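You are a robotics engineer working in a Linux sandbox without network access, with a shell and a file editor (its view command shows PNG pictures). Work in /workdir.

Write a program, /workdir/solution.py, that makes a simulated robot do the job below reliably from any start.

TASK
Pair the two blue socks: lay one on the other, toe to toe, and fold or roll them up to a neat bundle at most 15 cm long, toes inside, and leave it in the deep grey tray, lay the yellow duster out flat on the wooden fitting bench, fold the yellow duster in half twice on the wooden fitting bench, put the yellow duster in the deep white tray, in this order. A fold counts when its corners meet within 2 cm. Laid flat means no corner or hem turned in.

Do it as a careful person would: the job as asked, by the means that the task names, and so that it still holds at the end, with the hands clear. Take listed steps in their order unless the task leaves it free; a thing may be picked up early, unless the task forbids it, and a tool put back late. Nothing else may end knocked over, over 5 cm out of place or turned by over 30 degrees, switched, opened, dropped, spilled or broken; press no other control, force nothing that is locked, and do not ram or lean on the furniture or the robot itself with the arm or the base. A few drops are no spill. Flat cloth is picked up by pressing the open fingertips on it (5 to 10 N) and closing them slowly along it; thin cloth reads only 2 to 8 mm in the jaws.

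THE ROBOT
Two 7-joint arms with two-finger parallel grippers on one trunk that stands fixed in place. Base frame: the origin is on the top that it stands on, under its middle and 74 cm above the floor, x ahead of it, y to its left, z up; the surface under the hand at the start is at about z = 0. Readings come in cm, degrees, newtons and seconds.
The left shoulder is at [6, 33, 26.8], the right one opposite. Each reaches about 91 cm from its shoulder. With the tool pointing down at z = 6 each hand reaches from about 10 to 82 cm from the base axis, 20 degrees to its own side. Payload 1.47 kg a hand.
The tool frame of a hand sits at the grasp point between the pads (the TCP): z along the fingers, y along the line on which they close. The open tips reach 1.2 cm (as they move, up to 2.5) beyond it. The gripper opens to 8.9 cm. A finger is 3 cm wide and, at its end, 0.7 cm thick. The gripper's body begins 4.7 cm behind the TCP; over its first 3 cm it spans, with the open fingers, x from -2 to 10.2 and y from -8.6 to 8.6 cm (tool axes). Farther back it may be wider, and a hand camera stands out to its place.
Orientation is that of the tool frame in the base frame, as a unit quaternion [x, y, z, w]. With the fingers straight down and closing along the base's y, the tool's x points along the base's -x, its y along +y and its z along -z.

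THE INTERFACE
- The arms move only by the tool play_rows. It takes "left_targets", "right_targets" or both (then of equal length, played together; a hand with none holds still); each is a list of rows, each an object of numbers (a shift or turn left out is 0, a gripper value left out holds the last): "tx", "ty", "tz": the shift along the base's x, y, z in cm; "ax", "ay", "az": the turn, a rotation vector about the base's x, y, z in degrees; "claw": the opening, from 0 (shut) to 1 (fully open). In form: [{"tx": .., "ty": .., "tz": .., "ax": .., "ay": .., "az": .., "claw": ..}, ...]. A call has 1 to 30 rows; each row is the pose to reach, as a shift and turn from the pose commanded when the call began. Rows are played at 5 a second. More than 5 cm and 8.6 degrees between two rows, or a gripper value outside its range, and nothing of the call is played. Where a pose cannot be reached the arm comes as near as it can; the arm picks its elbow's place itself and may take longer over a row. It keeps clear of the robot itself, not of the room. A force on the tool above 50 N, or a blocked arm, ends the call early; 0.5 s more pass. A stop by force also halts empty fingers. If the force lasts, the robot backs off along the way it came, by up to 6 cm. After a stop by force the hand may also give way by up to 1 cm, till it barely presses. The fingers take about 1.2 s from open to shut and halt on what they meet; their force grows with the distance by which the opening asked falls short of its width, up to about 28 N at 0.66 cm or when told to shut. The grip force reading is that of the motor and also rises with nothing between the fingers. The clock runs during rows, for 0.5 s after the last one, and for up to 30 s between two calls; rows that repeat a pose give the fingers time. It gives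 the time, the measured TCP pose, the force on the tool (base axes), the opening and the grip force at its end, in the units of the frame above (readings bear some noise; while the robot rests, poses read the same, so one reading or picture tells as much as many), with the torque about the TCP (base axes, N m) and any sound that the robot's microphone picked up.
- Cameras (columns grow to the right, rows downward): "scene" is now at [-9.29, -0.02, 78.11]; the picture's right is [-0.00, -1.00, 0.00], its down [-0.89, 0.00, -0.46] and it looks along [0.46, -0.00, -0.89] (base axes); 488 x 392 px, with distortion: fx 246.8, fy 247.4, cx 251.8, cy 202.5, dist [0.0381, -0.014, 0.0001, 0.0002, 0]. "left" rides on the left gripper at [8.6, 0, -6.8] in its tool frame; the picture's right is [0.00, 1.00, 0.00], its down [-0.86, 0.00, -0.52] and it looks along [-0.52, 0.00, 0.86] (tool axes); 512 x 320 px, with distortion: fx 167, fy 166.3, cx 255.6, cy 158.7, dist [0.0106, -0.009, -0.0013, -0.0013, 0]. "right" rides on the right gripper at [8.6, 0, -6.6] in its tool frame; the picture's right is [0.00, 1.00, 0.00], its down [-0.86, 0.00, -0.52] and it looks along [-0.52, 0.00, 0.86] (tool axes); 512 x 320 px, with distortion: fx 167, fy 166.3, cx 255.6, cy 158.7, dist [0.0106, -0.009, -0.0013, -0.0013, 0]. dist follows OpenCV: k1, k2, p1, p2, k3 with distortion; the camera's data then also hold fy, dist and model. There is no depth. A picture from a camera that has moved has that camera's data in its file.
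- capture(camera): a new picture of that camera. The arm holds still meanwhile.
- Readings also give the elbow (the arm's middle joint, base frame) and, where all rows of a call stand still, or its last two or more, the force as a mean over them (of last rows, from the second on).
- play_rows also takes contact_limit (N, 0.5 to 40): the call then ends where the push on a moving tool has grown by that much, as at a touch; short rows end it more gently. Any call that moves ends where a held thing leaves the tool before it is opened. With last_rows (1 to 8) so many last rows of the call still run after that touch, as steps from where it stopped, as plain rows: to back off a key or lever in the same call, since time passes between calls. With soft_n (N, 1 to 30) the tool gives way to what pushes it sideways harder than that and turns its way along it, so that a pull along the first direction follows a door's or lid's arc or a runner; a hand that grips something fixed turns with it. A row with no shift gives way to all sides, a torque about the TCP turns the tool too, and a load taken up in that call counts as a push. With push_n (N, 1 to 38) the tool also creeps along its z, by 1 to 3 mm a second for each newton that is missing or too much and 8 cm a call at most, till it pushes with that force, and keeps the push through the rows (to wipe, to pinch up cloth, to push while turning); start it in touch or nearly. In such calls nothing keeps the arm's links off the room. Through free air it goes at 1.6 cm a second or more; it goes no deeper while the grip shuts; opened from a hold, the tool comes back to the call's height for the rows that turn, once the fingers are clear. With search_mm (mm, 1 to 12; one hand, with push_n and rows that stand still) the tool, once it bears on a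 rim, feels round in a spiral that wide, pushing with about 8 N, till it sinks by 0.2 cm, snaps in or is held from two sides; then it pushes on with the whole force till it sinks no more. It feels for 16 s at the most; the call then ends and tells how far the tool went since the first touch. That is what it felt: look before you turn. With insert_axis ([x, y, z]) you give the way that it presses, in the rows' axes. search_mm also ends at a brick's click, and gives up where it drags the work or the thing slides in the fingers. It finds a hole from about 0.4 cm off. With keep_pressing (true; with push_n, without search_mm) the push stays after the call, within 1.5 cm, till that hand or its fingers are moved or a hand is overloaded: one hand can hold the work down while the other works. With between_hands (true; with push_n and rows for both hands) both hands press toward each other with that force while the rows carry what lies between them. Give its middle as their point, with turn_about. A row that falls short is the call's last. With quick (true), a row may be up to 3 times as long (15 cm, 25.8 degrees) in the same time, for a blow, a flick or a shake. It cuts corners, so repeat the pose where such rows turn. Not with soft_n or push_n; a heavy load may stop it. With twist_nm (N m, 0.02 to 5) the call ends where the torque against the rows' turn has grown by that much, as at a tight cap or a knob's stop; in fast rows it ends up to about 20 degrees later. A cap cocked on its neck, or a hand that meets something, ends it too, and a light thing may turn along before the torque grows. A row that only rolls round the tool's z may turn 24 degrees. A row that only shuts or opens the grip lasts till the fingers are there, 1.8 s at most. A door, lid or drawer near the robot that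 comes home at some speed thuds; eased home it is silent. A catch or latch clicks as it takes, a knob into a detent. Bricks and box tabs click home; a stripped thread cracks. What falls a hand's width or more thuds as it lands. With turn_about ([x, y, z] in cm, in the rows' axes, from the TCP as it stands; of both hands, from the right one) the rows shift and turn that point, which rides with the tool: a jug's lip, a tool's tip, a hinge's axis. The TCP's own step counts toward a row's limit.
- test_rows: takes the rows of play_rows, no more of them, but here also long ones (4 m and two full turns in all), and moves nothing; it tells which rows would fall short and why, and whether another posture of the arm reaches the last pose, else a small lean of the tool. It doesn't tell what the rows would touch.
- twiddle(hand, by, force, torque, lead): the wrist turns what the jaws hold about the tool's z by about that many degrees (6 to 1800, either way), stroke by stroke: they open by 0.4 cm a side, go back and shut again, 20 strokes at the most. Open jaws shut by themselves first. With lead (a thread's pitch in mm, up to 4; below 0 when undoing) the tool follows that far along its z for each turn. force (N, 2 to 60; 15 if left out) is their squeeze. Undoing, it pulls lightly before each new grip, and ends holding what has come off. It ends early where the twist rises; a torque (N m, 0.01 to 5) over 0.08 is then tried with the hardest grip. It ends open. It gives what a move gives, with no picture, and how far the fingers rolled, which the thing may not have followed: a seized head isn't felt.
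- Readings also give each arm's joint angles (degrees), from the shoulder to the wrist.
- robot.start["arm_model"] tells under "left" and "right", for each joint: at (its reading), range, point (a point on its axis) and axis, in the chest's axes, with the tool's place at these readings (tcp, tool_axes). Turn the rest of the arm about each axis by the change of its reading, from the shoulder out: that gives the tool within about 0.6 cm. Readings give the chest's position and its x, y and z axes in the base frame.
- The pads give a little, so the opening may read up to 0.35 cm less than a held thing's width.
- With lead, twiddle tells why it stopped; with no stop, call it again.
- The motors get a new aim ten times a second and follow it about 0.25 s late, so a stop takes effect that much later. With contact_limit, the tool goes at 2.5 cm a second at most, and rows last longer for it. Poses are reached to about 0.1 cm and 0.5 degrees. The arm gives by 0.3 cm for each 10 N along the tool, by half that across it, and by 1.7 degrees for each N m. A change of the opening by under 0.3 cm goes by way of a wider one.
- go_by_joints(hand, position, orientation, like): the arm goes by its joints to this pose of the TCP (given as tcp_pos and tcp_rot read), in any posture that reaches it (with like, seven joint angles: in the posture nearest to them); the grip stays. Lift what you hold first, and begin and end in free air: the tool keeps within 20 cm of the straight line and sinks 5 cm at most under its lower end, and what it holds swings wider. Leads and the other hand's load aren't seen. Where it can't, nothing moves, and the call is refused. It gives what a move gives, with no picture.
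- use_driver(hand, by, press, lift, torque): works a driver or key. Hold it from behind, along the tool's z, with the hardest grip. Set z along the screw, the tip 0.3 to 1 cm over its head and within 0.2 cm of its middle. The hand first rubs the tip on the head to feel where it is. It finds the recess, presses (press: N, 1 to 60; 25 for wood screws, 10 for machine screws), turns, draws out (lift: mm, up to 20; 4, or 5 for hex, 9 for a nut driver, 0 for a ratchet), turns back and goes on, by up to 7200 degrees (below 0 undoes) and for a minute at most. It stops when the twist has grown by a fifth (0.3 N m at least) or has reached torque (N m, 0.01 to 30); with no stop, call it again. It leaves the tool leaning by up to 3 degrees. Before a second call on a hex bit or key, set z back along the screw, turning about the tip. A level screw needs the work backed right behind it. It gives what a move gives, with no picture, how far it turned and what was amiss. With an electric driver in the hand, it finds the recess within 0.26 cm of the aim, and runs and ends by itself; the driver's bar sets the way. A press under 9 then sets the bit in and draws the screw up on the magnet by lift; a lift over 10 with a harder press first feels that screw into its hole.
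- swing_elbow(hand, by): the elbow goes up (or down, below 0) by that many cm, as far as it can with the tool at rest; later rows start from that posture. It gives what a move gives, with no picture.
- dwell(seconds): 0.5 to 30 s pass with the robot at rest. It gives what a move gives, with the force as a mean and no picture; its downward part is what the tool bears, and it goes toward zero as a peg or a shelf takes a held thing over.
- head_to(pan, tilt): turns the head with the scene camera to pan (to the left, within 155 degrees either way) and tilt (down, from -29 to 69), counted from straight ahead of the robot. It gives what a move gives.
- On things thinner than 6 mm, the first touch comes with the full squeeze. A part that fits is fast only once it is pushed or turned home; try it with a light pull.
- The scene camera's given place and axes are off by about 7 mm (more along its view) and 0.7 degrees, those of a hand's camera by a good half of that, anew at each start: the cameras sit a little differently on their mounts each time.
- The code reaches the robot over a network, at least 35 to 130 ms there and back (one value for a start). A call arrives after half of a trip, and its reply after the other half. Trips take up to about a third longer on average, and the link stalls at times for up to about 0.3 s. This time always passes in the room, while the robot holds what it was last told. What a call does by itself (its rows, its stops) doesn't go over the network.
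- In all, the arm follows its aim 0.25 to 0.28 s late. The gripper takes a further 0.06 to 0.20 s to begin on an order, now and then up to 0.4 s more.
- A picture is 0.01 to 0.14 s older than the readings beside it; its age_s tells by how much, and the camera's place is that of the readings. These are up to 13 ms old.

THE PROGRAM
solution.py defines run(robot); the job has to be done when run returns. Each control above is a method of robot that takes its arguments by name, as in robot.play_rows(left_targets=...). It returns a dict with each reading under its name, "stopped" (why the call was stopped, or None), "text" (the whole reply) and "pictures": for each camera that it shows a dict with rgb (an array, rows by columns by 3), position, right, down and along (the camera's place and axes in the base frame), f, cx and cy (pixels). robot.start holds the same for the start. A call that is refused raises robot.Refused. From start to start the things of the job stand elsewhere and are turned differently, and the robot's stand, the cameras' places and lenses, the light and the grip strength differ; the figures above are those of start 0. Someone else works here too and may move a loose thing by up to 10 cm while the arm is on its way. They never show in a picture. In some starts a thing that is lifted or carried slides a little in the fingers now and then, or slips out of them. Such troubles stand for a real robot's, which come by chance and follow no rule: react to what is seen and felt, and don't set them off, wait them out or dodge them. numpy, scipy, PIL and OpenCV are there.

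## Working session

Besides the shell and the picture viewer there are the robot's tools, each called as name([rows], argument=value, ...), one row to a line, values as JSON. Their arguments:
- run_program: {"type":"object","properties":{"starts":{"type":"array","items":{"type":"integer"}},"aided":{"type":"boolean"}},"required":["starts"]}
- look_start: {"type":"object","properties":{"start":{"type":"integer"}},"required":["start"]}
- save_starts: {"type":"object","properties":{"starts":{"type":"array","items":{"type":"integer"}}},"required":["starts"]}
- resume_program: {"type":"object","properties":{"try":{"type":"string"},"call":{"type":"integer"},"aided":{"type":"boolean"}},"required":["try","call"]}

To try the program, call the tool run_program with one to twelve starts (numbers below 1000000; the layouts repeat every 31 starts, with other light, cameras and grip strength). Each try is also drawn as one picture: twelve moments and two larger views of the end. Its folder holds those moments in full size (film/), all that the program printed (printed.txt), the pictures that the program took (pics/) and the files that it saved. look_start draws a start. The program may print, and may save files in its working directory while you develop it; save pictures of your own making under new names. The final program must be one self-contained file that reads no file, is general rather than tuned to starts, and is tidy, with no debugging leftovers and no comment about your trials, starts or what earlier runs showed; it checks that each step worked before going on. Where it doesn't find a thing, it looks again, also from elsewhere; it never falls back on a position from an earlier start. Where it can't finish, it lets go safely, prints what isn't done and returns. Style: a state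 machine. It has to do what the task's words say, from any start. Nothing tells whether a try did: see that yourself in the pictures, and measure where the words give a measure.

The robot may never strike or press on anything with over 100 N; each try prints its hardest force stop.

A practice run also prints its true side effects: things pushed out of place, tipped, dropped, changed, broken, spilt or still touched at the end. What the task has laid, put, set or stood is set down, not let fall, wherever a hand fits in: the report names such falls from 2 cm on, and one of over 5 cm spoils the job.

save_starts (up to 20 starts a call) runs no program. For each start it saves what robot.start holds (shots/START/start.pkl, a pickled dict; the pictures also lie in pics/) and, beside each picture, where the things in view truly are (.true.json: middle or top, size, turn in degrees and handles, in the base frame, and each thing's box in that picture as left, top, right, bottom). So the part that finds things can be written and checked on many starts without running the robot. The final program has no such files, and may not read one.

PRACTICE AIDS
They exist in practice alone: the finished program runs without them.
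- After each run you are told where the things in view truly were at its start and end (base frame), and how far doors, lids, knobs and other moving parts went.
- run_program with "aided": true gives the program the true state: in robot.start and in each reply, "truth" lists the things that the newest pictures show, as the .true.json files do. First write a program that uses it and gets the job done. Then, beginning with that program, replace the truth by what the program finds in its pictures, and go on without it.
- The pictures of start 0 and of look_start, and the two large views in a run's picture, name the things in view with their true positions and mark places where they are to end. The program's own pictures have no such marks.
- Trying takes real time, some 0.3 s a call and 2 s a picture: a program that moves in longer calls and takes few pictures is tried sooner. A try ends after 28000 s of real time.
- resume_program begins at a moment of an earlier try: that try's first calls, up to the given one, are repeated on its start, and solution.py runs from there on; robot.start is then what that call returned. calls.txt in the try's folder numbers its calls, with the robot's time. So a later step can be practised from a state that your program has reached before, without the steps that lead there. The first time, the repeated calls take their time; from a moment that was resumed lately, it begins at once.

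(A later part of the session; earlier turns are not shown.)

```bash
cd /workdir; cat src/a_geometry.py
```

```text
"""Pairs the blue socks and puts them in the grey tray, then lays out the yellow duster, folds it
twice and puts it in the white tray.

Lengths are in cm and angles in degrees, in the robot's base frame; the bench top is at z = 0.
"""
from collections import Counter
from contextlib import suppress
from dataclasses import dataclass, field, replace
from itertools import chain, permutations, product, repeat

import cv2
import numpy as np
from scipy import ndimage
from scipy.optimize import least_squares
from scipy.spatial.transform import Rotation

HANDS = ("left", "right")
OTHER = {"left": "right", "right": "left"}
SHOULDER = {"left": np.array([6.0, 33.0, 26.8]), "right": np.array([6.0, -33.0, 26.8])}
OPEN = 8.89                 # widest opening of the jaws
CAMERA_IN_TOOL = np.array([8.6, 0.0, -6.7])
CAMERA_AXES = np.array([[0.0, 1.0, 0.0], [-0.855, 0.0, -0.518], [-0.518, 0.0, 0.855]])     # right, down, along
UPPER_ARM, FOREARM = 29.8, 35.1
ELBOW_SET = 10.2            # angle from the upper arm's axis forward to the elbow
FOREARM_SET = 12.75         # angle from the line between elbow and wrist down to the forearm's axis
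HAND_LENGTH = 27.2          # from the shut fingertips back to the wrist
WRIST_OFFSET = 7.6          # from the tool's axis across to the wrist joint
WRIST_SPAN = (14.0, 63.4)   # usable distances of the wrist joint from the shoulder
SHELF_HEIGHT, SHELF_DEPTH = 61.5, 24.0      # of the shelf on the wall behind the bench
ARM_BASE, SHOULDER_BULK, MAST = 8.5, 11.0, 4.0      # radii of an arm's base, of its shoulder and of the head's mast
ROLL_LIMIT = 160.0          # of the camera's heading, from straight away from the shoulder
SIGN = {"left": 1.0, "right": -1.0}
CLEAR = 11.0                # height at which the fingertips pass over everything on the bench
FINGER_END = 0.7            # thickness of a fingertip
TRAY_SIDE, TRAY_HEIGHT, TRAY_FLOOR = 20.0, 4.6, 0.4


class Setback(Exception):
    """A step went wrong in a way that a new look and another attempt may mend."""


class NoWay(Setback):
    """A move was refused; nothing has moved."""


def best(options):
    """The option with the highest score, which is its first entry."""
    option = max(options, key=lambda option: option[0], default=None)
    if option is None:
        raise Setback("there is no way to take the cloth")
    return option


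# --------------------------------------------------------------------------------------------
# Plane geometry and poses
# --------------------------------------------------------------------------------------------

def unit(angle):
    return np.stack([np.cos(np.radians(angle)), np.sin(np.radians(angle))], -1)


def heading(v):
    return np.degrees(np.arctan2(v[..., 1], v[..., 0]))


def wrap(angle, around=0.0, period=360.0):
    return (angle - around + period / 2) % period - period / 2 + around


def norm(v):
    return np.linalg.norm(v, axis=-1)


def direction(v):
    return v / np.maximum(norm(v), 1e-9)[..., None]


def left_of(v):
    return np.stack([-v[..., 1], v[..., 0]], -1)


def dot(a, b):
    return (a * b).sum(axis=-1)


def cross(a, b):
    return a[..., 0] * b[..., 1] - a[..., 1] * b[..., 0]


def turned(v, angle):
    c, s = unit(angle)
    return np.asarray(v) @ np.array([[c, s], [-s, c]])


def raised(xy, z):
    xy, z = np.broadcast_arrays(xy, np.asarray(z)[..., None])
    return np.concatenate([xy, z[..., :1]], -1)


def fit_line(points):
    """Middle and direction of the best line through points, pointing from the first to the last."""
    middle = points.mean(axis=0)
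    along = np.linalg.svd(points - middle, full_matrices=False)[2][0]
    return middle, along if along @ (points[-1] - points[0]) >= 0 else -along


def meet(a, b):
    """Where two lines, each given as (point, direction), cross."""
    slope = cross(a[1], b[1])
    return a[0] + a[1] * cross(b[0] - a[0], b[1]) / (slope if abs(slope) > 1e-6 else 1e-6)


def finger_length(opening):
    """How far the fingertips reach beyond the TCP: they swing forward as they close."""
    return 5.5 * np.sqrt(1 - (0.6448 - (OPEN - opening) / 11) ** 2) - 3.0


@dataclass
class Pose:
    """A hand's pose: where its fingertips are, the heading of its camera side (the jaws close
    across that), and the heading and angle by which the fingers lean from straight down."""
    xy: np.ndarray
    z: float
    turn: float
    lean: np.ndarray = field(default_factory=lambda: np.zeros(2))

    def rotation(self):
        tilt = Rotation.from_rotvec([self.lean[1], -self.lean[0], 0.0], degrees=True)
        return tilt * Rotation.from_euler("yz", [180.0, self.turn - 180.0], degrees=True)

    def axes(self):
        """The directions of the camera side, of the jaws' closing and of the fingers. The fields may be arrays."""
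        way, (cos, sin) = direction(self.lean), np.moveaxis(unit(norm(self.lean)), -1, 0)
        level = [raised(v + way * (dot(v, way) * (cos - 1))[..., None], dot(v, way) * sin) for v in (unit(self.turn), unit(self.turn + 90))]
        return *level, raised(way * sin[..., None], -cos)

    def gripper(self, opening):
        """Points on the outside of the fingers and on the lower edges of the gripper's body."""
        back = np.arange(0.0, 7.1, 0.7)
        out = np.minimum(opening / 2 + FINGER_END + 0.53 * back, 8.6)
        points = [(x, side * y, -b) for x in (-1.5, 1.5) for side in (-1, 1) for y, b in zip(out, back)]
        points += [(x, y, -4.7 - finger_length(opening)) for x in np.linspace(-2.0, 10.2, 6) for y in (-3.5, 0.0, 3.5)]
        return raised(self.xy, self.z)[..., None, :] + np.array(points) @ np.stack(np.broadcast_arrays(*self.axes()), -2)

    def tcp(self, opening):
        return np.r_[self.xy, self.z] - self.rotation().apply([0.0, 0.0, finger_length(opening)])

    def toward(self, other, share):
        return Pose(self.xy + (other.xy - self.xy) * share, self.z + (other.z - self.z) * share,
                    self.turn + (other.turn - self.turn) * share, self.lean + (other.lean - self.lean) * share)

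    def at(self, index):
        """One pose out of a pose whose fields are arrays."""
        shape = np.broadcast_shapes(self.xy.shape[:-1], np.shape(self.z), np.shape(self.turn))
        xy, lean = (np.broadcast_to(v, shape + (2,))[index] for v in (self.xy, self.lean))
        return Pose(xy, *(float(np.broadcast_to(v, shape)[index]) for v in (self.z, self.turn)), lean)

    def shifted(self, by=(0.0, 0.0), up=0.0):
        return replace(self, xy=self.xy + by, z=self.z + up)

    @staticmethod
    def stacked(poses):
        return Pose(*(np.array([getattr(pose, name) for pose in poses]) for name in ("xy", "z", "turn", "lean")))

    @staticmethod
    def of_joints(hand, joints):
        """The poses of an arm with its elbow straight up, for rows of joint angles."""
        bearing, upper, fore = -SIGN[hand] * joints[:, 0], joints[:, 1], joints[:, 1] + joints[:, 3]
        fingers = fore + joints[:, 5]
        rise, reach = (UPPER_ARM * unit(upper + ELBOW_SET) + FOREARM * unit(fore - FOREARM_SET)
                       + WRIST_OFFSET * unit(fingers - 90) + HAND_LENGTH * unit(fingers)).T
        return Pose(SHOULDER[hand][:2] + unit(bearing) * reach[:, None], SHOULDER[hand][2] + rise,
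                    bearing + SIGN[hand] * joints[:, 6], unit(bearing) * (180 - fingers)[:, None])

    @staticmethod
    def of_tool(tcp, rotation, opening):
        fingers = rotation.apply([0.0, 0.0, 1.0])
        lean = direction(fingers[:2]) * np.degrees(np.arccos(np.clip(-fingers[2], -1, 1)))
        upright = Rotation.from_rotvec([-lean[1], lean[0], 0.0], degrees=True) * rotation
        tip = tcp + fingers * finger_length(opening)
        return Pose(tip[:2], float(tip[2]), heading(upright.apply([1.0, 0.0, 0.0])), lean)


@dataclass
class Box:
    """A rectangle on the bench."""
    centre: np.ndarray
    angle: float
    size: np.ndarray

    def local(self, xy):
        return turned(xy - self.centre, -self.angle)

    def distance(self, xy):
        """How far points are outside it; below zero inside."""
        beyond = np.abs(self.local(xy)) - self.size / 2
        return norm(np.maximum(beyond, 0.0)) + np.minimum(beyond.max(axis=-1), 0.0)

    def corners(self):
        return self.centre + turned(np.array([[1, 1], [-1, 1], [-1, -1], [1, -1]]) * self.size / 2, self.angle)

    @staticmethod
    def around(points):
        """The least rectangle round points, with its long side first."""
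        centre, size, angle = cv2.minAreaRect(np.asarray(points, np.float32))
        return Box(np.array(centre), angle + 90 * (size[0] < size[1]), np.array(sorted(size, reverse=True)))


class Balls:
    """Balls that cover something. Their centres may have leading axes, for many places at once."""

    def __init__(self, centres, radii):
        self.centres, self.radii = np.asarray(centres, float), np.asarray(radii, float)

    def gap(self, other):
        apart = norm(self.centres[..., :, None, :] - other.centres[..., None, :, :])
        return (apart - self.radii[:, None] - other.radii).min(axis=(-1, -2))


class Arm(Balls):
    """An arm at a pose, with its elbow straight up. The pose's fields may be arrays."""
    RADII = np.array([8.8, 6.5, 6.5, 5.0, 6.0, 5.5, 10.5, 7.5, 4.5, 5.0, 5.0])
    RIDGE_RADII = np.array([4.5, 4.25, 4.0, 4.0, 4.5, 5.3])
    HAND = slice(-3, None)

    def __init__(self, hand, pose):
        def slope_of(v):
            return np.degrees(np.arctan2(dot(v, outward), v[..., 2]))

        def sloping(angle):
            return raised(outward[..., :2] * unit(angle)[..., 1:], unit(angle)[..., 0])

        shoulder, tip = SHOULDER[hand], raised(pose.xy, pose.z)
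        camera, across, fingers = pose.axes()
        flange, body = tip - HAND_LENGTH * fingers, tip - 9.5 * fingers
        outward = raised(direction((flange - shoulder)[..., :2]), 0.0)
        wrist = flange - WRIST_OFFSET * direction(outward - fingers * dot(outward, fingers)[..., None])
        span = norm(wrist - shoulder)
        bend = np.arccos(np.clip((UPPER_ARM ** 2 + span ** 2 - FOREARM ** 2) / (2 * UPPER_ARM * span), -1, 1))
        upper = slope_of(wrist - shoulder) - np.degrees(bend) - ELBOW_SET
        elbow = shoulder + UPPER_ARM * sloping(upper + ELBOW_SET)
        fore = slope_of(wrist - elbow) + FOREARM_SET
        parts = [shoulder + 15.5 * sloping(upper), *(elbow + raised(side * left_of(outward), 0.0) for side in (-7.0, 1.5)),
                 *(wrist - length * sloping(fore) for length in (28.0, 21.0, 11.0)), wrist, flange,
                 body + 8.6 * camera, body + 3.0 * across, body - 3.0 * across]
        super().__init__(np.stack(np.broadcast_arrays(*parts), -2), self.RADII)
        hub, tube = elbow - raised(9.0 * left_of(outward), 0.0), wrist - 24.3 * sloping(fore)
        ridge = [hub + (tube - hub) * share for share in (0.4, 0.7, 1.0)] + [wrist - length * sloping(fore) for length in (16.0, 8.0, 0.0)]
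        self.ridge = Balls(np.stack(ridge, -2), self.RIDGE_RADII)       # a closer fit of its highest parts
        self.roll = pose.turn - heading(outward)
        self.joints = (-SIGN[hand] * heading(outward), upper, 0.0, fore - upper, 0.0, slope_of(fingers) % 360 - fore, SIGN[hand] * self.roll)
        self.limits = np.minimum(np.minimum(span - WRIST_SPAN[0], WRIST_SPAN[1] - span), (ROLL_LIMIT - np.abs(self.roll)) / 3)


class Room:
    """The bench, the walls that may stand along it, the trays on it and where an idle hand waits."""

    def __init__(self, bench):
        self.bench = bench
        self.trays = {}
        normals = unit(bench.angle + np.arange(4) * 90.0)
        offsets = normals @ bench.centre + np.tile(bench.size / 2, 2)
        back = 1 if offsets[1] > offsets[3] else 3
        right_end = 0 if normals[0, 1] < normals[2, 1] else 2
        self.wall_normals = normals[[back, right_end]]
        self.wall_offsets = np.maximum(offsets[[back, right_end]], self.wall_normals @ SHOULDER["right"][:2] + Arm.RADII[0] + 0.7)
        self.home = {hand: self.aside(hand) for hand in HANDS}

    def aside(self, hand, box=None, other=None):
        """Where an idle hand waits: far to its own side, and clear of a box at which the other arm looks."""
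        bearing, reach = (v.ravel() for v in np.meshgrid(SIGN[hand] * np.arange(-45.0, 61.0, 5.0), np.arange(29.0, 62.0, 2.0)))
        poses = Pose(SHOULDER[hand][:2] + reach[:, None] * unit(bearing), CLEAR, bearing)
        score = SIGN[hand] * poses.xy[:, 1] - reach + 30 * np.minimum(self.margin(hand, poses), 1.0)
        if box:
            score += 8 * np.minimum(box.distance(poses.xy), 10.0) + 30 * np.minimum(Arm(hand, poses).gap(other), 3.0)
        return poses.at(score.argmax())

    def off_obstacles(self, xy):
        """How far points of the bench top are from the trays and the robot's own feet."""
        feet = [norm(xy - foot[:2]) - 7.5 for foot in (*SHOULDER.values(), np.zeros(2))]
        return np.min(feet + [tray.distance(xy) for tray in self.trays.values()], axis=0)

    def free(self, xy):
        """How far points are inside the clear part of the bench top."""
        return np.minimum(-self.bench.distance(xy), self.off_obstacles(xy))

    def off_walls(self, arm):
        """How far an arm is from the walls and the shelf. The narrow room under the shelf counts threefold."""
        gaps = self.wall_offsets - arm.centres[..., :2] @ self.wall_normals.T - arm.radii[:, None]
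        before = self.wall_offsets[0] - SHELF_DEPTH - arm.ridge.centres[..., :2] @ self.wall_normals[0]
        under = SHELF_HEIGHT - arm.ridge.centres[..., 2]
        off_shelf = np.hypot(np.maximum(before, 0.0), np.maximum(under, 0.0)) + np.minimum(np.maximum(before, under), 0.0) - arm.ridge.radii
        return np.minimum(gaps.min(axis=(-1, -2)), 3 * (off_shelf.min(axis=-1) - 0.2))

    def off_rims(self, pose, opening):
        """How far the gripper is from the walls of the trays, be it inside or outside them."""
        points = pose.gripper(opening)
        over = np.maximum(points[..., 2] - TRAY_HEIGHT, 0.0)
        return np.min([np.hypot(tray.distance(points[..., :2]), over).min(axis=-1) for tray in self.trays.values()], axis=0) - 0.5

    def off_idle(self, hand, pose):
        """How far an arm is from the other one at its home."""
        return Arm(hand, pose).gap(Arm(OTHER[hand], self.home[OTHER[hand]]))

    def margin(self, hand, pose, alone=False):
        """The room, in cm, that an arm has left at poses to its own limits, the robot and the walls,
        and when it works alone also to the other arm at home."""
        arm = Arm(hand, pose)
        xy = arm.centres[..., :2]
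        off_bases = [(norm(xy - base[:2]) - ARM_BASE - arm.radii)[..., Arm.HAND].min(axis=-1) for base in SHOULDER.values()]
        off_shoulder = arm.gap(Balls([SHOULDER[OTHER[hand]]], [SHOULDER_BULK]))
        margin = np.min([arm.limits, self.off_walls(arm), (norm(xy) - MAST - arm.radii).min(axis=-1), off_shoulder, *off_bases], axis=0)
        return np.minimum(margin, self.off_idle(hand, pose)) if alone else margin

    def leaning(self, hand, pose, alone=False):
        """The least extra lean, away from the shoulder or toward it, that brings poses within
        reach, and the margin that they have with it."""
        outward = direction(pose.xy - SHOULDER[hand][:2])
        best_lean, best = pose.lean + 0 * outward, self.margin(hand, pose)
        for extra in np.outer(np.arange(5.0, 46.0, 5.0), (1, -1)).ravel():
            if np.all(best >= 0):
                break
            lean = pose.lean + outward * extra
            margin = self.margin(hand, replace(pose, lean=lean))
            better = (best < 0) & (margin > best + 0.2) & (norm(lean) <= 55)
            best_lean, best = np.where(better[..., None], lean, best_lean), np.where(better, margin, best)
        return best_lean, np.minimum(best, self.off_idle(hand, replace(pose, lean=best_lean))) if alone else best

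    def within_reach(self, hand, pose):
        return replace(pose, lean=self.leaning(hand, pose)[0])

    def eased(self, hand, rows):
        """Rows of poses with a smoothly changing extra lean where they would be out of reach."""
        poses = Pose.stacked(rows)
        if self.margin(hand, poses).min() >= 0:
            return rows
        extras = np.arange(-60.0, 61.0, 5.0)
        leans = poses.lean[:, None] + extras[:, None] * direction(poses.xy - SHOULDER[hand][:2])[:, None]
        margins = self.margin(hand, Pose(poses.xy[:, None], poses.z[:, None], poses.turn[:, None], leans))
        costs = 10 * np.maximum(0.3 - margins, 0.0) + np.abs(extras) / 100 + np.maximum(norm(leans) - 55.0, 0.0)
        change = np.abs(extras[:, None] - extras)
        change = np.where(change <= 10, change ** 2 / 500, np.inf)
        total, origins = np.where(extras == 0, 0.0, np.inf), []
        for cost in costs:
            origins.append((total + change).argmin(axis=1))
            total = (total + change).min(axis=1) + cost
        picks = [(total + np.abs(extras) / 10).argmin()]
        for origin in origins[:0:-1]:
            picks.append(origin[picks[-1]])
        return [replace(row, lean=lean[pick]) for row, lean, pick in zip(rows, leans, picks[::-1])]

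    def rows(self, starts, paths, step):
        """The rows that take the hands along paths, leaning where they have to."""
        rows = in_rows(starts, {hand: [self.within_reach(hand, pose) for pose in path] for hand, path in paths.items()}, step)
        return in_rows(starts, {hand: self.eased(hand, rows[hand]) for hand in rows}, 4.8, 8.3)

    def ease_of(self, starts, paths):
        """How well one hand or both can follow paths: zero at best, and far below where they cannot."""
        rows = {hand: Pose.stacked(rows) for hand, rows in self.rows(starts, paths, 4.0).items()}
        scores = [4 * min(self.margin(hand, poses, alone=len(rows) == 1).min(), 0.0) - norm(poses.lean).max() / 30 for hand, poses in rows.items()]
        if len(rows) == 2:
            scores.append(Arm("left", rows["left"]).gap(Arm("right", rows["right"])).min() - 2.0)
        return min(scores)


def in_rows(starts, paths, step, most_swing=7.8):
    """Paths cut into rows of step cm at most, so that both hands pass their poses together."""
    rows = {hand: [] for hand in paths}
    for goals in zip(*paths.values()):
        goals, count = dict(zip(paths, goals)), 1
        for hand, goal in goals.items():
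            swing = np.hypot(goal.turn - starts[hand].turn, norm(goal.lean - starts[hand].lean))
            way = norm(goal.tcp(0.0) - starts[hand].tcp(0.0))
            count = max(count, int(np.ceil(way / step)), int(np.ceil(swing / most_swing)))
        for hand, goal in goals.items():
            rows[hand] += [starts[hand].toward(goal, k / count) for k in range(1, count + 1)]
        starts = goals
    return rows


def unwound(hand, pose):
    """The same pose with its turn counted so that the wrist is not rolled past its stop."""
    return replace(pose, turn=pose.turn + wrap(Arm(hand, pose).roll) - Arm(hand, pose).roll)


def by_finger(xy, z, side, turn, tilt, opening):
    """The pose that has the finger on one side at a place, and higher than the other by a tilt."""
    cos, sin = unit(tilt)
    return Pose(xy - side * cos * opening / 2, z - sin * opening / 2, turn, side * tilt)
```

```bash
cd /workdir; cat src/c_arms.py
```

```text
# --------------------------------------------------------------------------------------------
# Arms
# --------------------------------------------------------------------------------------------

PRESS = 0.45                # how far a pinch presses beyond the first touch
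EMPTY = 0.15                # shut jaws that read less hold nothing
SWEEP = 11                  # poses at which a move by the joints is checked


class Arms:
    """Moves, pinches and looks with either hand or both. Paths are given as {hand: [Pose, ...]}."""

    def __init__(self, robot):
        self.robot = robot
        self.room = None
        self.reading = robot.start
        self.aim = {hand: self.measured(hand) for hand in HANDS}
        self.turn = {hand: self.turn_by_joints(hand) for hand in HANDS}
        self.opening = {hand: OPEN for hand in HANDS}
        self.mount_errors = {hand: [] for hand in HANDS}

    def measured(self, hand):
        return np.array(self.reading[hand + "_tcp_pos"], float), Rotation.from_quat(self.reading[hand + "_tcp_rot"])

    def joints(self, hand):
        return np.array(self.reading[hand + "_joint angles"], float)

    def turn_by_joints(self, hand):
        """Roughly the hand's turn, counted the way that its wrist is wound."""
        outward = heading(self.measured(hand)[0][:2] - SHOULDER[hand][:2])
        return outward + self.joints(hand)[6] * SIGN[hand]

    def force(self, hand):
        return np.array(self.reading.get(hand + "_mean force", self.reading[hand + "_ft_force"]), float)

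    def width(self, hand):
        return float(self.reading[hand + "_gripper_width"])

    def holds(self, hand):
        return self.opening[hand] == 0.0

    def pose(self, hand):
        pose = Pose.of_tool(*self.aim[hand], self.opening[hand])
        return replace(pose, turn=wrap(pose.turn, self.turn[hand]))

    def poses(self):
        return {hand: self.pose(hand) for hand in HANDS}

    def move(self, control, goals, **arguments):
        """Calls one of the robot's controls and returns why it stopped short of the goals, if it did."""
        try:
            self.reading = control(**arguments)
        except self.robot.Refused as refusal:
            raise NoWay(f"a move was refused: {refusal}")
        stopped = self.reading["stopped"]
        for hand in set(HANDS) - set(goals):
            if norm(self.measured(hand)[0] - self.aim[hand][0]) > 0.8:
                self.aim[hand] = self.measured(hand)
        for hand, goal in goals.items():
            position, rotation = self.measured(hand)
            miss = norm(position - goal.tcp(self.opening[hand]))
            if stopped or miss > 0.8 or np.degrees((rotation * goal.rotation().inv()).magnitude()) > 3:
                self.aim[hand], self.turn[hand] = (position, rotation), self.turn_by_joints(hand)
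            else:
                self.aim[hand], self.turn[hand] = (goal.tcp(self.opening[hand]), goal.rotation()), goal.turn
            if miss > 2.0 and not stopped:
                stopped = f"the {hand} hand fell short"
        return stopped

    def play(self, rows, openings=None, **options):
        """Plays rows of poses, as many for each hand, with the jaws' opening for each row if it is to
        change. Returns why they were stopped, if they were."""
        def row(hand, pose, opening):
            position, rotation = self.aim[hand]
            values = (*(pose.tcp(opening) - position), *(pose.rotation() * rotation.inv()).as_rotvec(degrees=True), opening / OPEN)
            return dict(zip(("tx", "ty", "tz", "ax", "ay", "az", "claw"), map(float, values)))

        rows = {hand: list(zip(poses, repeat(self.opening[hand]) if openings is None else openings)) for hand, poses in rows.items()}
        for first in range(0, len(next(iter(rows.values()))), 30):
            part = {hand: steps[first:first + 30] for hand, steps in rows.items()}
            targets = {hand + "_targets": [row(hand, *step) for step in steps] for hand, steps in part.items()}
            self.opening.update({hand: steps[-1][1] for hand, steps in part.items()})
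            stopped = self.move(self.robot.play_rows, {hand: steps[-1][0] for hand, steps in part.items()}, **targets, **options)
            if stopped:
                return stopped
        return None

    def glide(self, paths, step=4.4):
        """Moves through the poses, step cm a row at most. Both hands pass their poses together."""
        rows = self.room.rows(self.poses(), paths, step)
        for hand in rows:
            self.check_clear(hand, Pose.stacked(rows[hand]), alone=len(paths) == 1)
        stopped = self.play(rows)
        if stopped:
            raise Setback(stopped)

    def feel(self, goals, step, force):
        """Moves toward the goals until a hand meets that much resistance; tells whether one did."""
        stopped = self.play(in_rows(self.poses(), {hand: [goal] for hand, goal in goals.items()}, step), contact_limit=force)
        if stopped and "as much as was asked" not in stopped:
            raise Setback(stopped)
        return bool(stopped)

    def swing(self, hand, goal):
        """Goes to a pose by the joints, which also sets the elbow straight up."""
        self.check_clear(hand, self.swept(hand, self.pose(hand), goal), alone=True)
        stopped = self.move(self.robot.go_by_joints, {hand: goal}, hand=hand, position=goal.tcp(self.opening[hand]).tolist(),
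                            orientation=goal.rotation().as_quat().tolist(), like=[float(q) for q in Arm(hand, goal).joints])
        if stopped:
            raise Setback(stopped)

    @staticmethod
    def swept(hand, start, goal):
        """The poses that a move by the joints passes."""
        return Pose.of_joints(hand, np.linspace(Arm(hand, start).joints, Arm(hand, goal).joints, SWEEP))

    def check_clear(self, hand, poses, alone):
        now, then, other = Arm(hand, self.pose(hand)), Arm(hand, poses), Arm(OTHER[hand], self.pose(OTHER[hand]))
        if self.room.off_walls(then).min() < min(self.room.off_walls(now), 0.0) - 0.6:
            raise NoWay(f"the {hand} arm would touch a wall")
        if alone and then.gap(other).min() < min(now.gap(other), 0.0) - 1.5:
            raise NoWay(f"the {hand} arm would touch the other")

    def route(self, hand, goal, other_pose):
        """The way to a goal, direct or by one pose between, that keeps most clear, and how cramped it is."""
        start, base, other = self.pose(hand), SHOULDER[hand][:2], Arm(OTHER[hand], other_pose)
        start = replace(start, z=max(start.z, CLEAR))

        def cramped(a, b):
            poses = self.swept(hand, a, b)
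            bow = np.hypot(norm(poses.xy - np.linspace(*poses.xy[[0, -1]], SWEEP)), poses.z - np.linspace(*poses.z[[0, -1]], SWEEP))
            gaps = Arm(hand, poses).gap(other)[1:]
            lacks = (0.5 - self.room.margin(hand, poses)[1:-1], 2.5 - gaps, (8.0 - gaps) / 30, (bow - 16.0) / 2, CLEAR - 2.0 - poses.z)
            return sum(np.maximum(lack, 0.0).sum() for lack in lacks) + norm(a.xy - b.xy) / 100

        ways = [(cramped(start, goal), [goal])]
        for share in (0.0, 0.5, 1.0) if ways[0][0] > 1.0 else ():
            bearing = (1 - share) * heading(start.xy - base) + share * heading(goal.xy - base)
            roll = (Arm(hand, start).roll + Arm(hand, goal).roll) / 2
            for reach in (29.0, 37.0, 45.0, 53.0, 61.0):
                between = Pose(base + unit(bearing) * reach, CLEAR, bearing + roll)
                stop = 1.0 + max(0.5 - self.room.margin(hand, between), 0.0)
                ways.append((stop + cramped(start, between) + cramped(between, goal), [between, goal]))
        return min(ways, key=lambda way: way[0])

    def travel(self, goals, openings=()):
        """Takes hands through free air to their goals, one after the other, and a hand without one home."""
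        goals = {hand: self.room.within_reach(hand, replace(goal, z=max(goal.z, CLEAR))) for hand, goal in goals.items()}
        jaws = {**self.opening, **dict(openings)}
        goals = {**self.room.home, **goals}
        now = self.poses()
        rising = {hand: [replace(now[hand], z=max(now[hand].z, CLEAR))] for hand in HANDS
                  if now[hand].z < CLEAR - 1.0 or jaws[hand] != self.opening[hand]}
        if rising:
            self.opening.update(jaws)
            self.glide(rising)
        orders = sorted(OTHER.items(), key=lambda order: self.route(order[0], goals[order[0]], now[order[1]])[0]
                        + self.route(order[1], goals[order[1]], goals[order[0]])[0])
        for order in orders:
            try:
                for hand in order:
                    if len(in_rows(self.poses(), {hand: [goals[hand]]}, 0.5)[hand]) > 1 or abs(self.joints(hand)[2]) > 15:
                        for pose in self.route(hand, goals[hand], self.pose(OTHER[hand]))[1]:
                            self.swing(hand, pose)
                return
            except NoWay:
                continue
        for hand in orders[0]:
            self.glide({hand: self.route(hand, goals[hand], self.pose(OTHER[hand]))[1]})

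    def straighten(self, hand):
        """Brings an arm out of whatever posture it has: low into the nearest roomy place, then elbow up."""
        now = self.pose(hand)
        xy = Grid(now.xy, 36.0, 3.0).points.reshape(-1, 2)
        bearing = heading(xy - SHOULDER[hand][:2])
        places = Pose(xy, CLEAR + 3.0, bearing + np.clip(now.turn - bearing, 10 - ROLL_LIMIT, ROLL_LIMIT - 10))
        room = np.minimum(self.room.margin(hand, places), Arm(hand, places).gap(Arm(OTHER[hand], self.pose(OTHER[hand]))))
        place = places.at(np.argmax(np.minimum(room, 2.0) - norm(xy - now.xy) / 20))
        self.glide({hand: [place]})
        if Arm(hand, place).centres[2, 2] > self.reading[hand + "_elbow"][2] + 1.0:
            self.move(self.robot.swing_elbow, {}, hand=hand, by=20.0)
        self.swing(hand, place)

    def run_jaws(self, poses, openings):
        stopped = self.play(poses, openings)
        if stopped:
            raise Setback(stopped)

    def set_jaws(self, poses, opening, rest=1):
        """Slowly opens or closes the jaws with the fingertips kept at their height, then rests for some rows."""
        now = min(max(self.width(hand) for hand in poses), OPEN)
        openings = [*np.linspace(now, opening, 2 + int(abs(opening - now) / 0.9)), *[opening] * rest]
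        self.run_jaws({hand: [pose] * len(openings) for hand, pose in poses.items()}, openings)

    def touch(self, grips, top):
        """Lowers the fingertips onto cloth that is no higher than top; returns how high each hand met it."""
        self.glide({hand: [replace(grip, z=top + 0.3)] for hand, grip in grips.items()}, 3.0)
        heights = {}
        for hand, grip in grips.items():
            self.feel({hand: replace(grip, z=-0.3)}, 0.4, 3.5)
            heights[hand] = Pose.of_tool(*self.measured(hand), self.opening[hand]).z
        return heights

    def pinch(self, grips, top):
        """Presses the open fingertips on cloth and closes them along it."""
        heights = self.touch(grips, top)
        self.set_jaws({hand: replace(grip, z=max(heights[hand] - PRESS, 0.03)) for hand, grip in grips.items()}, 0.0, rest=2)
        self.check_hold(grips)

    def scoop(self, grips, inward, flap):
        """Takes layers of cloth by their edge: one fingertip presses them down and stays, while the
        other sweeps the edge in along the bench."""
        heights = self.touch(grips, flap.top)

        def pose(hand, width):
            tilt = min(np.degrees(np.arcsin(np.clip((heights[hand] - flap.sink) / (width + FINGER_END), 0.0, 1.0))), 22.0)
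            return by_finger(grips[hand].xy + inward * flap.opening / 2, heights[hand] - flap.press, inward, grips[hand].turn, tilt, width)

        widths = [*np.linspace(flap.opening, flap.thickness, 2 + int((flap.opening - flap.thickness) / flap.pace)), *[flap.thickness] * 4]
        down = in_rows(self.poses(), {hand: [pose(hand, flap.opening)] * 2 for hand in grips}, 0.5)
        self.run_jaws(down, None)
        self.run_jaws({hand: [pose(hand, width) for width in widths] for hand in grips}, widths[:-4] + [0.0] * 4)
        self.check_hold(grips)

    def check_hold(self, hands):
        for hand in hands:
            if self.width(hand) < EMPTY:
                raise Setback(f"the {hand} hand holds nothing")

    def let_go(self, hands, opening):
        poses = {hand: self.pose(hand) for hand in hands}
        self.set_jaws(poses, opening)
        self.glide({hand: [pose.shifted(up=3), pose.shifted(up=8)] for hand, pose in poses.items()}, 2.7)

    def open_from(self, hand, still, opening):
        """Opens the jaws so that the finger on one side stays where it is."""
        pose, now = self.pose(hand), self.width(hand)
        across = pose.axes()[1] * np.sign(pose.axes()[1][:2] @ still)
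        widths = [*np.linspace(now, opening, 2 + int((opening - now) / 0.6)), opening]
        self.run_jaws({hand: [pose.shifted(across[:2] * (now - width) / 2, across[2] * (now - width) / 2) for width in widths]}, widths)

    def scene(self, pan, tilt=66.0):
        self.move(self.robot.head_to, {}, pan=pan, tilt=tilt)
        return self.picture("scene")

    def picture(self, camera):
        view = View(self.robot.capture(camera=camera)["pictures"][camera])
        if camera != "scene":
            self.correct(view, camera)
            view.block(Arm(OTHER[camera], self.pose(OTHER[camera])))
            for base in SHOULDER.values():
                view.block(Balls([[*base[:2], z] for z in (3, 9, 15, 21, 27)], [6.0, 6.0, 6.5, 8.5, 10.0]))
        if self.room:
            view.balance(self.room.bench)
        return view

    def correct(self, view, hand):
        tcp, rotation = self.measured(hand)
        if self.width(hand) > OPEN - 0.1:
            error = view.mount_error(tcp, rotation)
            if error is not None:
                self.mount_errors[hand].append(error)
        if self.mount_errors[hand]:
            view.position = view.position + rotation.apply(np.median(self.mount_errors[hand], axis=0))
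        view.block_fingers(tcp, rotation, self.width(hand))

    def lookout(self, hand, box):
        """A pose from which a hand's camera has a box on the bench in view, clear of its fingers, and its cost."""
        options, marks = [], np.c_[box.corners(), np.zeros(4)]
        now, outward = self.pose(hand), direction(box.centre - SHOULDER[hand][:2])
        for height, slant, roll in product((36.0, 44.0), (0, 8, -8, 16, -16, 24, -24, 32), np.arange(-135.0, 136.0, 22.5)):
            turn = heading(outward) + roll
            pose = Pose(np.zeros(2), 0.0, turn, unit(turn) * 13.0 + outward * slant)
            camera = np.r_[box.centre - outward * height * np.tan(np.radians(slant)), height]
            tip = camera - pose.tcp(OPEN) - pose.rotation().apply(CAMERA_IN_TOOL)
            pose = replace(pose, xy=tip[:2], z=tip[2])
            right, down, along = CAMERA_AXES @ pose.rotation().inv().apply(marks - camera).T
            cut = np.max([np.abs(right) - 1.4 * along, -down - 0.88 * along, down - 0.13 * along, np.zeros(4)])
            cost = (cut + height / 8 + abs(slant) / 4 + abs(turn - now.turn) / 90 + norm(pose.xy - now.xy) / 40
                    - 100 * min(self.room.margin(hand, pose, alone=True), 1.5))
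            options.append((cost, pose))
        cost, pose = min(options, key=lambda option: option[0])
        return cost + 2 * self.route(hand, pose, self.room.home[OTHER[hand]])[0], hand, pose

    def look(self, box):
        """A picture of a part of the bench from above; by the hand that is holding something, if one is."""
        holding = [hand for hand in HANDS if self.holds(hand)]
        _, hand, pose = min((self.lookout(hand, box) for hand in holding or HANDS), key=lambda option: option[0])
        self.travel({hand: pose, OTHER[hand]: self.room.aside(OTHER[hand], box, Arm(hand, pose))}, {} if holding else {hand: OPEN})
        return self.picture(hand)
```

```bash
cd /workdir; cat dev/tail.py dev/hooks.py dev/e17.py dev/build.sh; cat plan.txt 2>/dev/null | head -30; cat dev/lg.sh lg.sh 2>/dev/null
```

```text
# ---- development aids ----
import os, time
np.set_printoptions(precision=2, suppress=True, linewidth=200)
START = int(os.getcwd().split('start')[-1].split('_')[0])
def log(*a):
    with open('log.txt','a') as f: print(*a,file=f)
class Spy:
    def __init__(s, robot):
        s.r=robot; s.start=robot.start; s.Refused=robot.Refused; s.n=0; s.truth=robot.start.get('truth'); s.t=0
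    def __getattr__(s,name):
        def call(**k):
            t=time.time(); r=getattr(s.r,name)(**k); s.n+=1; s.t=r.get('time_s',s.t)
            hs=[h for h in HANDS if h+'_targets' in k or k.get('hand')==h]
            n=max([len(k.get(h+'_targets',[])) for h in HANDS])
            log(f"[{s.n}] {name} {n or ''} r{time.time()-t:.0f} t{r.get('time_s','')} {(r.get('stopped') or '')[:90]} {' '.join(r.get('pictures',{}))}", *[f"{h[0]} {r.get(h+'_tcp_pos')} F{r.get(h+'_ft_force')} w{r.get(h+'_gripper_width')} g{r.get(h+'_gripper_force')} E{np.round(r.get(h+'_elbow',0)).astype(int).tolist()} J{np.round(r.get(h+'_joint angles',0)).astype(int).tolist()} M{r.get(h+'_wrist_torque')}".replace(', ',',') for h in hs])
            if name=='go_by_joints': log('     like',np.round(k['like']).astype(int).tolist())
            if name=='capture' and isinstance(r.get('truth'),list):
                s.truth=r['truth']
                for t in r['truth']:
                    if 'own_corners' in t and t['name'][:4] in WATCH: log('     T',t['name'][:4],t['own_corners'],'top',t['top_z'],'open',t['lies_open'])
            return r
        return call
WATCH=['blue','yell']
_pic=Arms.picture
def _picture(self,camera):
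    v=_pic(self,camera); v.tag=f'{self.robot.n:03d}'
    import pickle; os.makedirs('views',exist_ok=True)
    pickle.dump(dict(v.__dict__,rgb=np.clip(v.rgb+0.5,0,255).astype(np.uint8),blocked=np.packbits(v.blocked)),open(f'views/{v.tag}_{camera}_{NOTE[0]}.pkl','wb')); return v
Arms.picture=_picture
NOTE=['']
def note(t): NOTE[0]=t; log('==',t)
real_run=globals().get('run')
def run(robot):
    import traceback
    r=Spy(robot); log('start',START,time.ctime())
    try: main(r)
    except Exception as e: log(traceback.format_exc()); print('EXC',repr(e)[:100])
    log('end',time.ctime())
def V(*a): return np.array(a,float)

def true_room(T):
    b=[t for t in T if 'bench' in t['name']][0]; R=Room(Box(V(*b['top'][:2]),b['yaw'],V(134,78)))
    for t in T:
        if 'tray' in t['name']: R.trays[t['name'].split()[1]]=Box(V(*t.get('centre',t.get('top'))[:2]),t['yaw'],V(21,20))
    return R

import traceback, json
LAST=['']; FORCE=[None]; PEEK=[True]
STAGE={'stack_socks':1,'fold_toes':2,'fold_heels':3,'stow_socks':4,'fold_in_half':1,'fold_in_quarter':2,'stow_duster':3}
def hook(name):
    f=getattr(Job,name)
    def g(J):
        if name.startswith('inspect'): note(f'{name}{STAGE.get(LAST[0],0) if (name[8:]=="socks")==("sock" in LAST[0] or LAST[0] in("fold_toes","fold_heels")) else 0}')
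        else: note(name); LAST[0]=name
        t=time.process_time()
        try: nxt=f(J)
        except Exception as e:
            log('SETBACK',e)
            if not isinstance(e,Setback): log(traceback.format_exc())
            raise
        log('CPU %.1f'%(time.process_time()-t))
        if name=='survey' and 'truth' in J.arms.robot.start:
            R=known_room()[0]; log('ROOM',J.room.wall_offsets-R.wall_offsets,[(k,round(float(norm(t.centre-R.trays[k].centre)),1)) for k,t in J.room.trays.items() if k in R.trays])
        if name=='inspect_duster' and J.spread and nxt==J.spread_duster: log('SPREAD',J.spread.centre,heading(J.spread.ahead),J.spread.height)
        if name.startswith('inspect') and FORCE[0]: nxt=FORCE[0](J,nxt)
        return nxt
    g.__name__=name; setattr(Job,name,g)
for _n in [*ATTEMPTS,'inspect_socks','inspect_duster']: hook(_n)
_find=Job.find
def find(J,name):
    S=_find(J,name)
    if name=='duster' and J.folds: log('AX',(S[0].box.centre.round(1).tolist(),round(float(S[0].box.angle),1),round(float(heading(J.folds[-1])),1),round(float(heading(J.folds[0])),1),round(float(J.hem),1),round(float(J.side),1)))
    log('SEEN',[(round(s.area),s.box.size.round(1).tolist(),round(float(norm(s.outline[::3,None]-s.outline[::3]).max()),1)) for s in S]); return S
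Job.find=find
_ft=Job.find_tray
def find_tray(J,name):
    old=NOTE[0]; NOTE[0]='tray'
    try: t=_ft(J,name)
    finally: NOTE[0]=old
    log('TRAY',name,t.centre.round(1),t.angle); return t
Job.find_tray=find_tray
_scoop,_open=Arms.scoop,Arms.open_from
def peek(): return PEEK[0] and any(k in NOTE[0] for k in('stow_duster','quarter','test'))
def scoop(A,grips,*a):
    _scoop(A,grips,*a); log('HELD',*[A.width(h) for h in grips])
    if peek(): A.picture(next(iter(grips)))
def open_from(A,hand,*a):
    if peek(): A.picture(hand)
    _open(A,hand,*a)
    if peek(): A.picture(hand)
Arms.scoop,Arms.open_from=scoop,open_from
def setvar(v):
    log('VAR',v)
    for k,x in v.items():
        if isinstance(x,dict): globals()[k].__dict__.update(x)
        else: globals()[k]=x
def known_room():
    o=json.load(open('/workdir/dev/rooms.json'))[str(START%31)]; B=lambda b:Box(V(*b[0]),b[1],V(*b[2]))
    R=Room(B(o['bench'])); R.trays={k:B(t) for k,t in o['trays'].items()}; return R,Box(V(*o['duster']),0.,V(24,24))
def true_corners(r): return V(*[t for t in r.truth if 'duster' in t['name']][0]['own_corners'])
def until_flat(J,r):
    state=J.inspect_duster
    for _ in range(18):
        if state==J.fold_in_half: return True
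        if r.t>520: return False
        try: state=state()
        except Setback: J.put_down(); state=J.inspect_duster
def look(J,tag):
    note(tag); J.shapes=J.find('duster'); return J.shapes[0]
def offset(r,end,u,v):
    c=true_corners(r); c=c[np.argsort(norm(c[:,:2]-end))[:2]]; return c
def scoop_test(J,r,way,v):
    note('test'); setvar(v); sh=J.shapes[0]; over=unit(wrap(sh.box.angle,heading(way),180.)); aside=J.folds[0]*HALVED.aside; A=J.arms
    edge=sh.end(-over)+aside
    sc,hand,grip,goal=plan_flap(J.room,HALVED,edge,over,edge+over*12)
    if sc<-3: return
    c0=true_corners(r); i=np.argsort(c0[:,:2]@over)[:2]; i=i[np.argsort(c0[i,2])]
    J.take_edge('duster',HALVED,hand,grip,over); w=A.width(hand); c1=true_corners(r); p=A.pose(hand)
    A.glide({hand:[replace(p.shifted(up=2),lean=np.zeros(2)),replace(p.shifted(up=1.2),lean=np.zeros(2))]},1.0); _open(A,hand,over,5.0); A.glide({hand:[A.pose(hand).shifted(up=u) for u in(3,9)]},3)
    A.picture(hand); c2=true_corners(r)
    f=lambda c:np.round([(c[i[0]]-c[i[1]])[:2]@over,(c[i[0]]-c[i[1]])[:2]@J.folds[0]],1).tolist()
    log('TEST',v['HALVED'],'w',w,'L4-L3',f(c0),f(c1),f(c2))
def probes(J,r,insets):
    A=J.arms; note('probe'); c=true_corners(r)[:,:2]; sh=J.shapes[0]
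    u,v=(unit(wrap(sh.box.angle,heading(f),90.)) for f in J.folds[::-1]); corner=u*(c@u).max()+v*(c@v).max(); d=-(u+v)/2**.5
    log('OFFS',np.round(np.c_[(corner-c)@u,(corner-c)@v],1).tolist())
    opts=[]
    for h,side,lean in product(HANDS,(-90,90),(0,15,28)):
        g=unwound(h,Pose(corner+d*0.3,0.,heading(d)+side,-d*lean))
        opts.append((min(J.room.margin(h,g,alone=True),1)+3*min(J.room.off_rims(g,0.4),0.2)-lean/100-abs(Arm(h,g).roll)/500,h,g,lean))
    sc,h,g,lean=best(opts)
    if sc<-1: log('PROBE none',sc); return
    A.travel({h:g},{h:0.4}); A.picture(h); out=[]
    for c_ in insets:
        p=replace(g,xy=corner+d*(c_-0.9)); A.glide({h:[replace(p,z=3.6)]},3.); A.feel({h:replace(p,z=-0.3)},0.4,3.5)
        out.append((c_,round(Pose.of_tool(*A.measured(h),0.4).z,2),round(float(A.force(h)[2]),1))); A.glide({h:[replace(p,z=3.6)]},1.5)
    A.glide({h:[replace(p,z=CLEAR)]}); A.picture(h); c=true_corners(r)[:,:2]
    log('PROBE lean',lean,out,'after',np.round(np.c_[(corner-c)@u,(corner-c)@v],1).tolist())
def main(r):
    Q=eval(open('/workdir/dev/plan.txt').read())[START]
    J=Job(r); R,J.places['duster']=known_room(); J.room=J.arms.room=R; J.find_tray=lambda n:R.trays[n]
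    for h in HANDS: J.arms.straighten(h)
    for k,cycle in enumerate(Q):
        if r.t>330 and 'tests' in cycle: continue
        try:
            if not until_flat(J,r): return
            log('VAR1',cycle['first']); setvar(cycle['first']); J.fold_in_half(); look(J,'inspect_duster1')
            if 'tests' in cycle:
                for v,s in zip(cycle['tests'],(1,-1,1,-1)):
                    scoop_test(J,r,J.second*s,v)
                    if s<0: look(J,'inspect_duster0')
                J.hem=99; LAST[0]=''
            else:
                setvar(cycle['last']); J.fold_in_quarter(); look(J,'inspect_duster2'); probes(J,r,(1.0,1.4,1.8,2.4)); look(J,'inspect_duster2')
                J.stow_duster(); look(J,'inspect_duster3'); probes(J,r,(1.4,2.0))
        except Setback as e: log('SETBACK',e); J.put_down(); J.hem=99
#!/bin/bash
cd /workdir; cat src/[a-z]_*.py "$@" > solution.py; python -m py_compile solution.py && wc -l solution.py
#!/bin/bash
# lg.sh START [run]: compact log of the newest run of that start
d=$(ls -d /workdir/runs/${2:-*}_start$1 | tail -1)
sed -E 's/stopped in row//; s/; the c[a-z ]*  r/ r/; s/np.float64//g; s/array//g; s/([0-9]\.[0-9][0-9])[0-9]+/\1/g; s/play_rows/P/; s/the force on the tool changed by as much as was asked[^[]* ([lr]) \[/touch \1 [/' $d/log.txt | cut -c1-${W:-220}
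```

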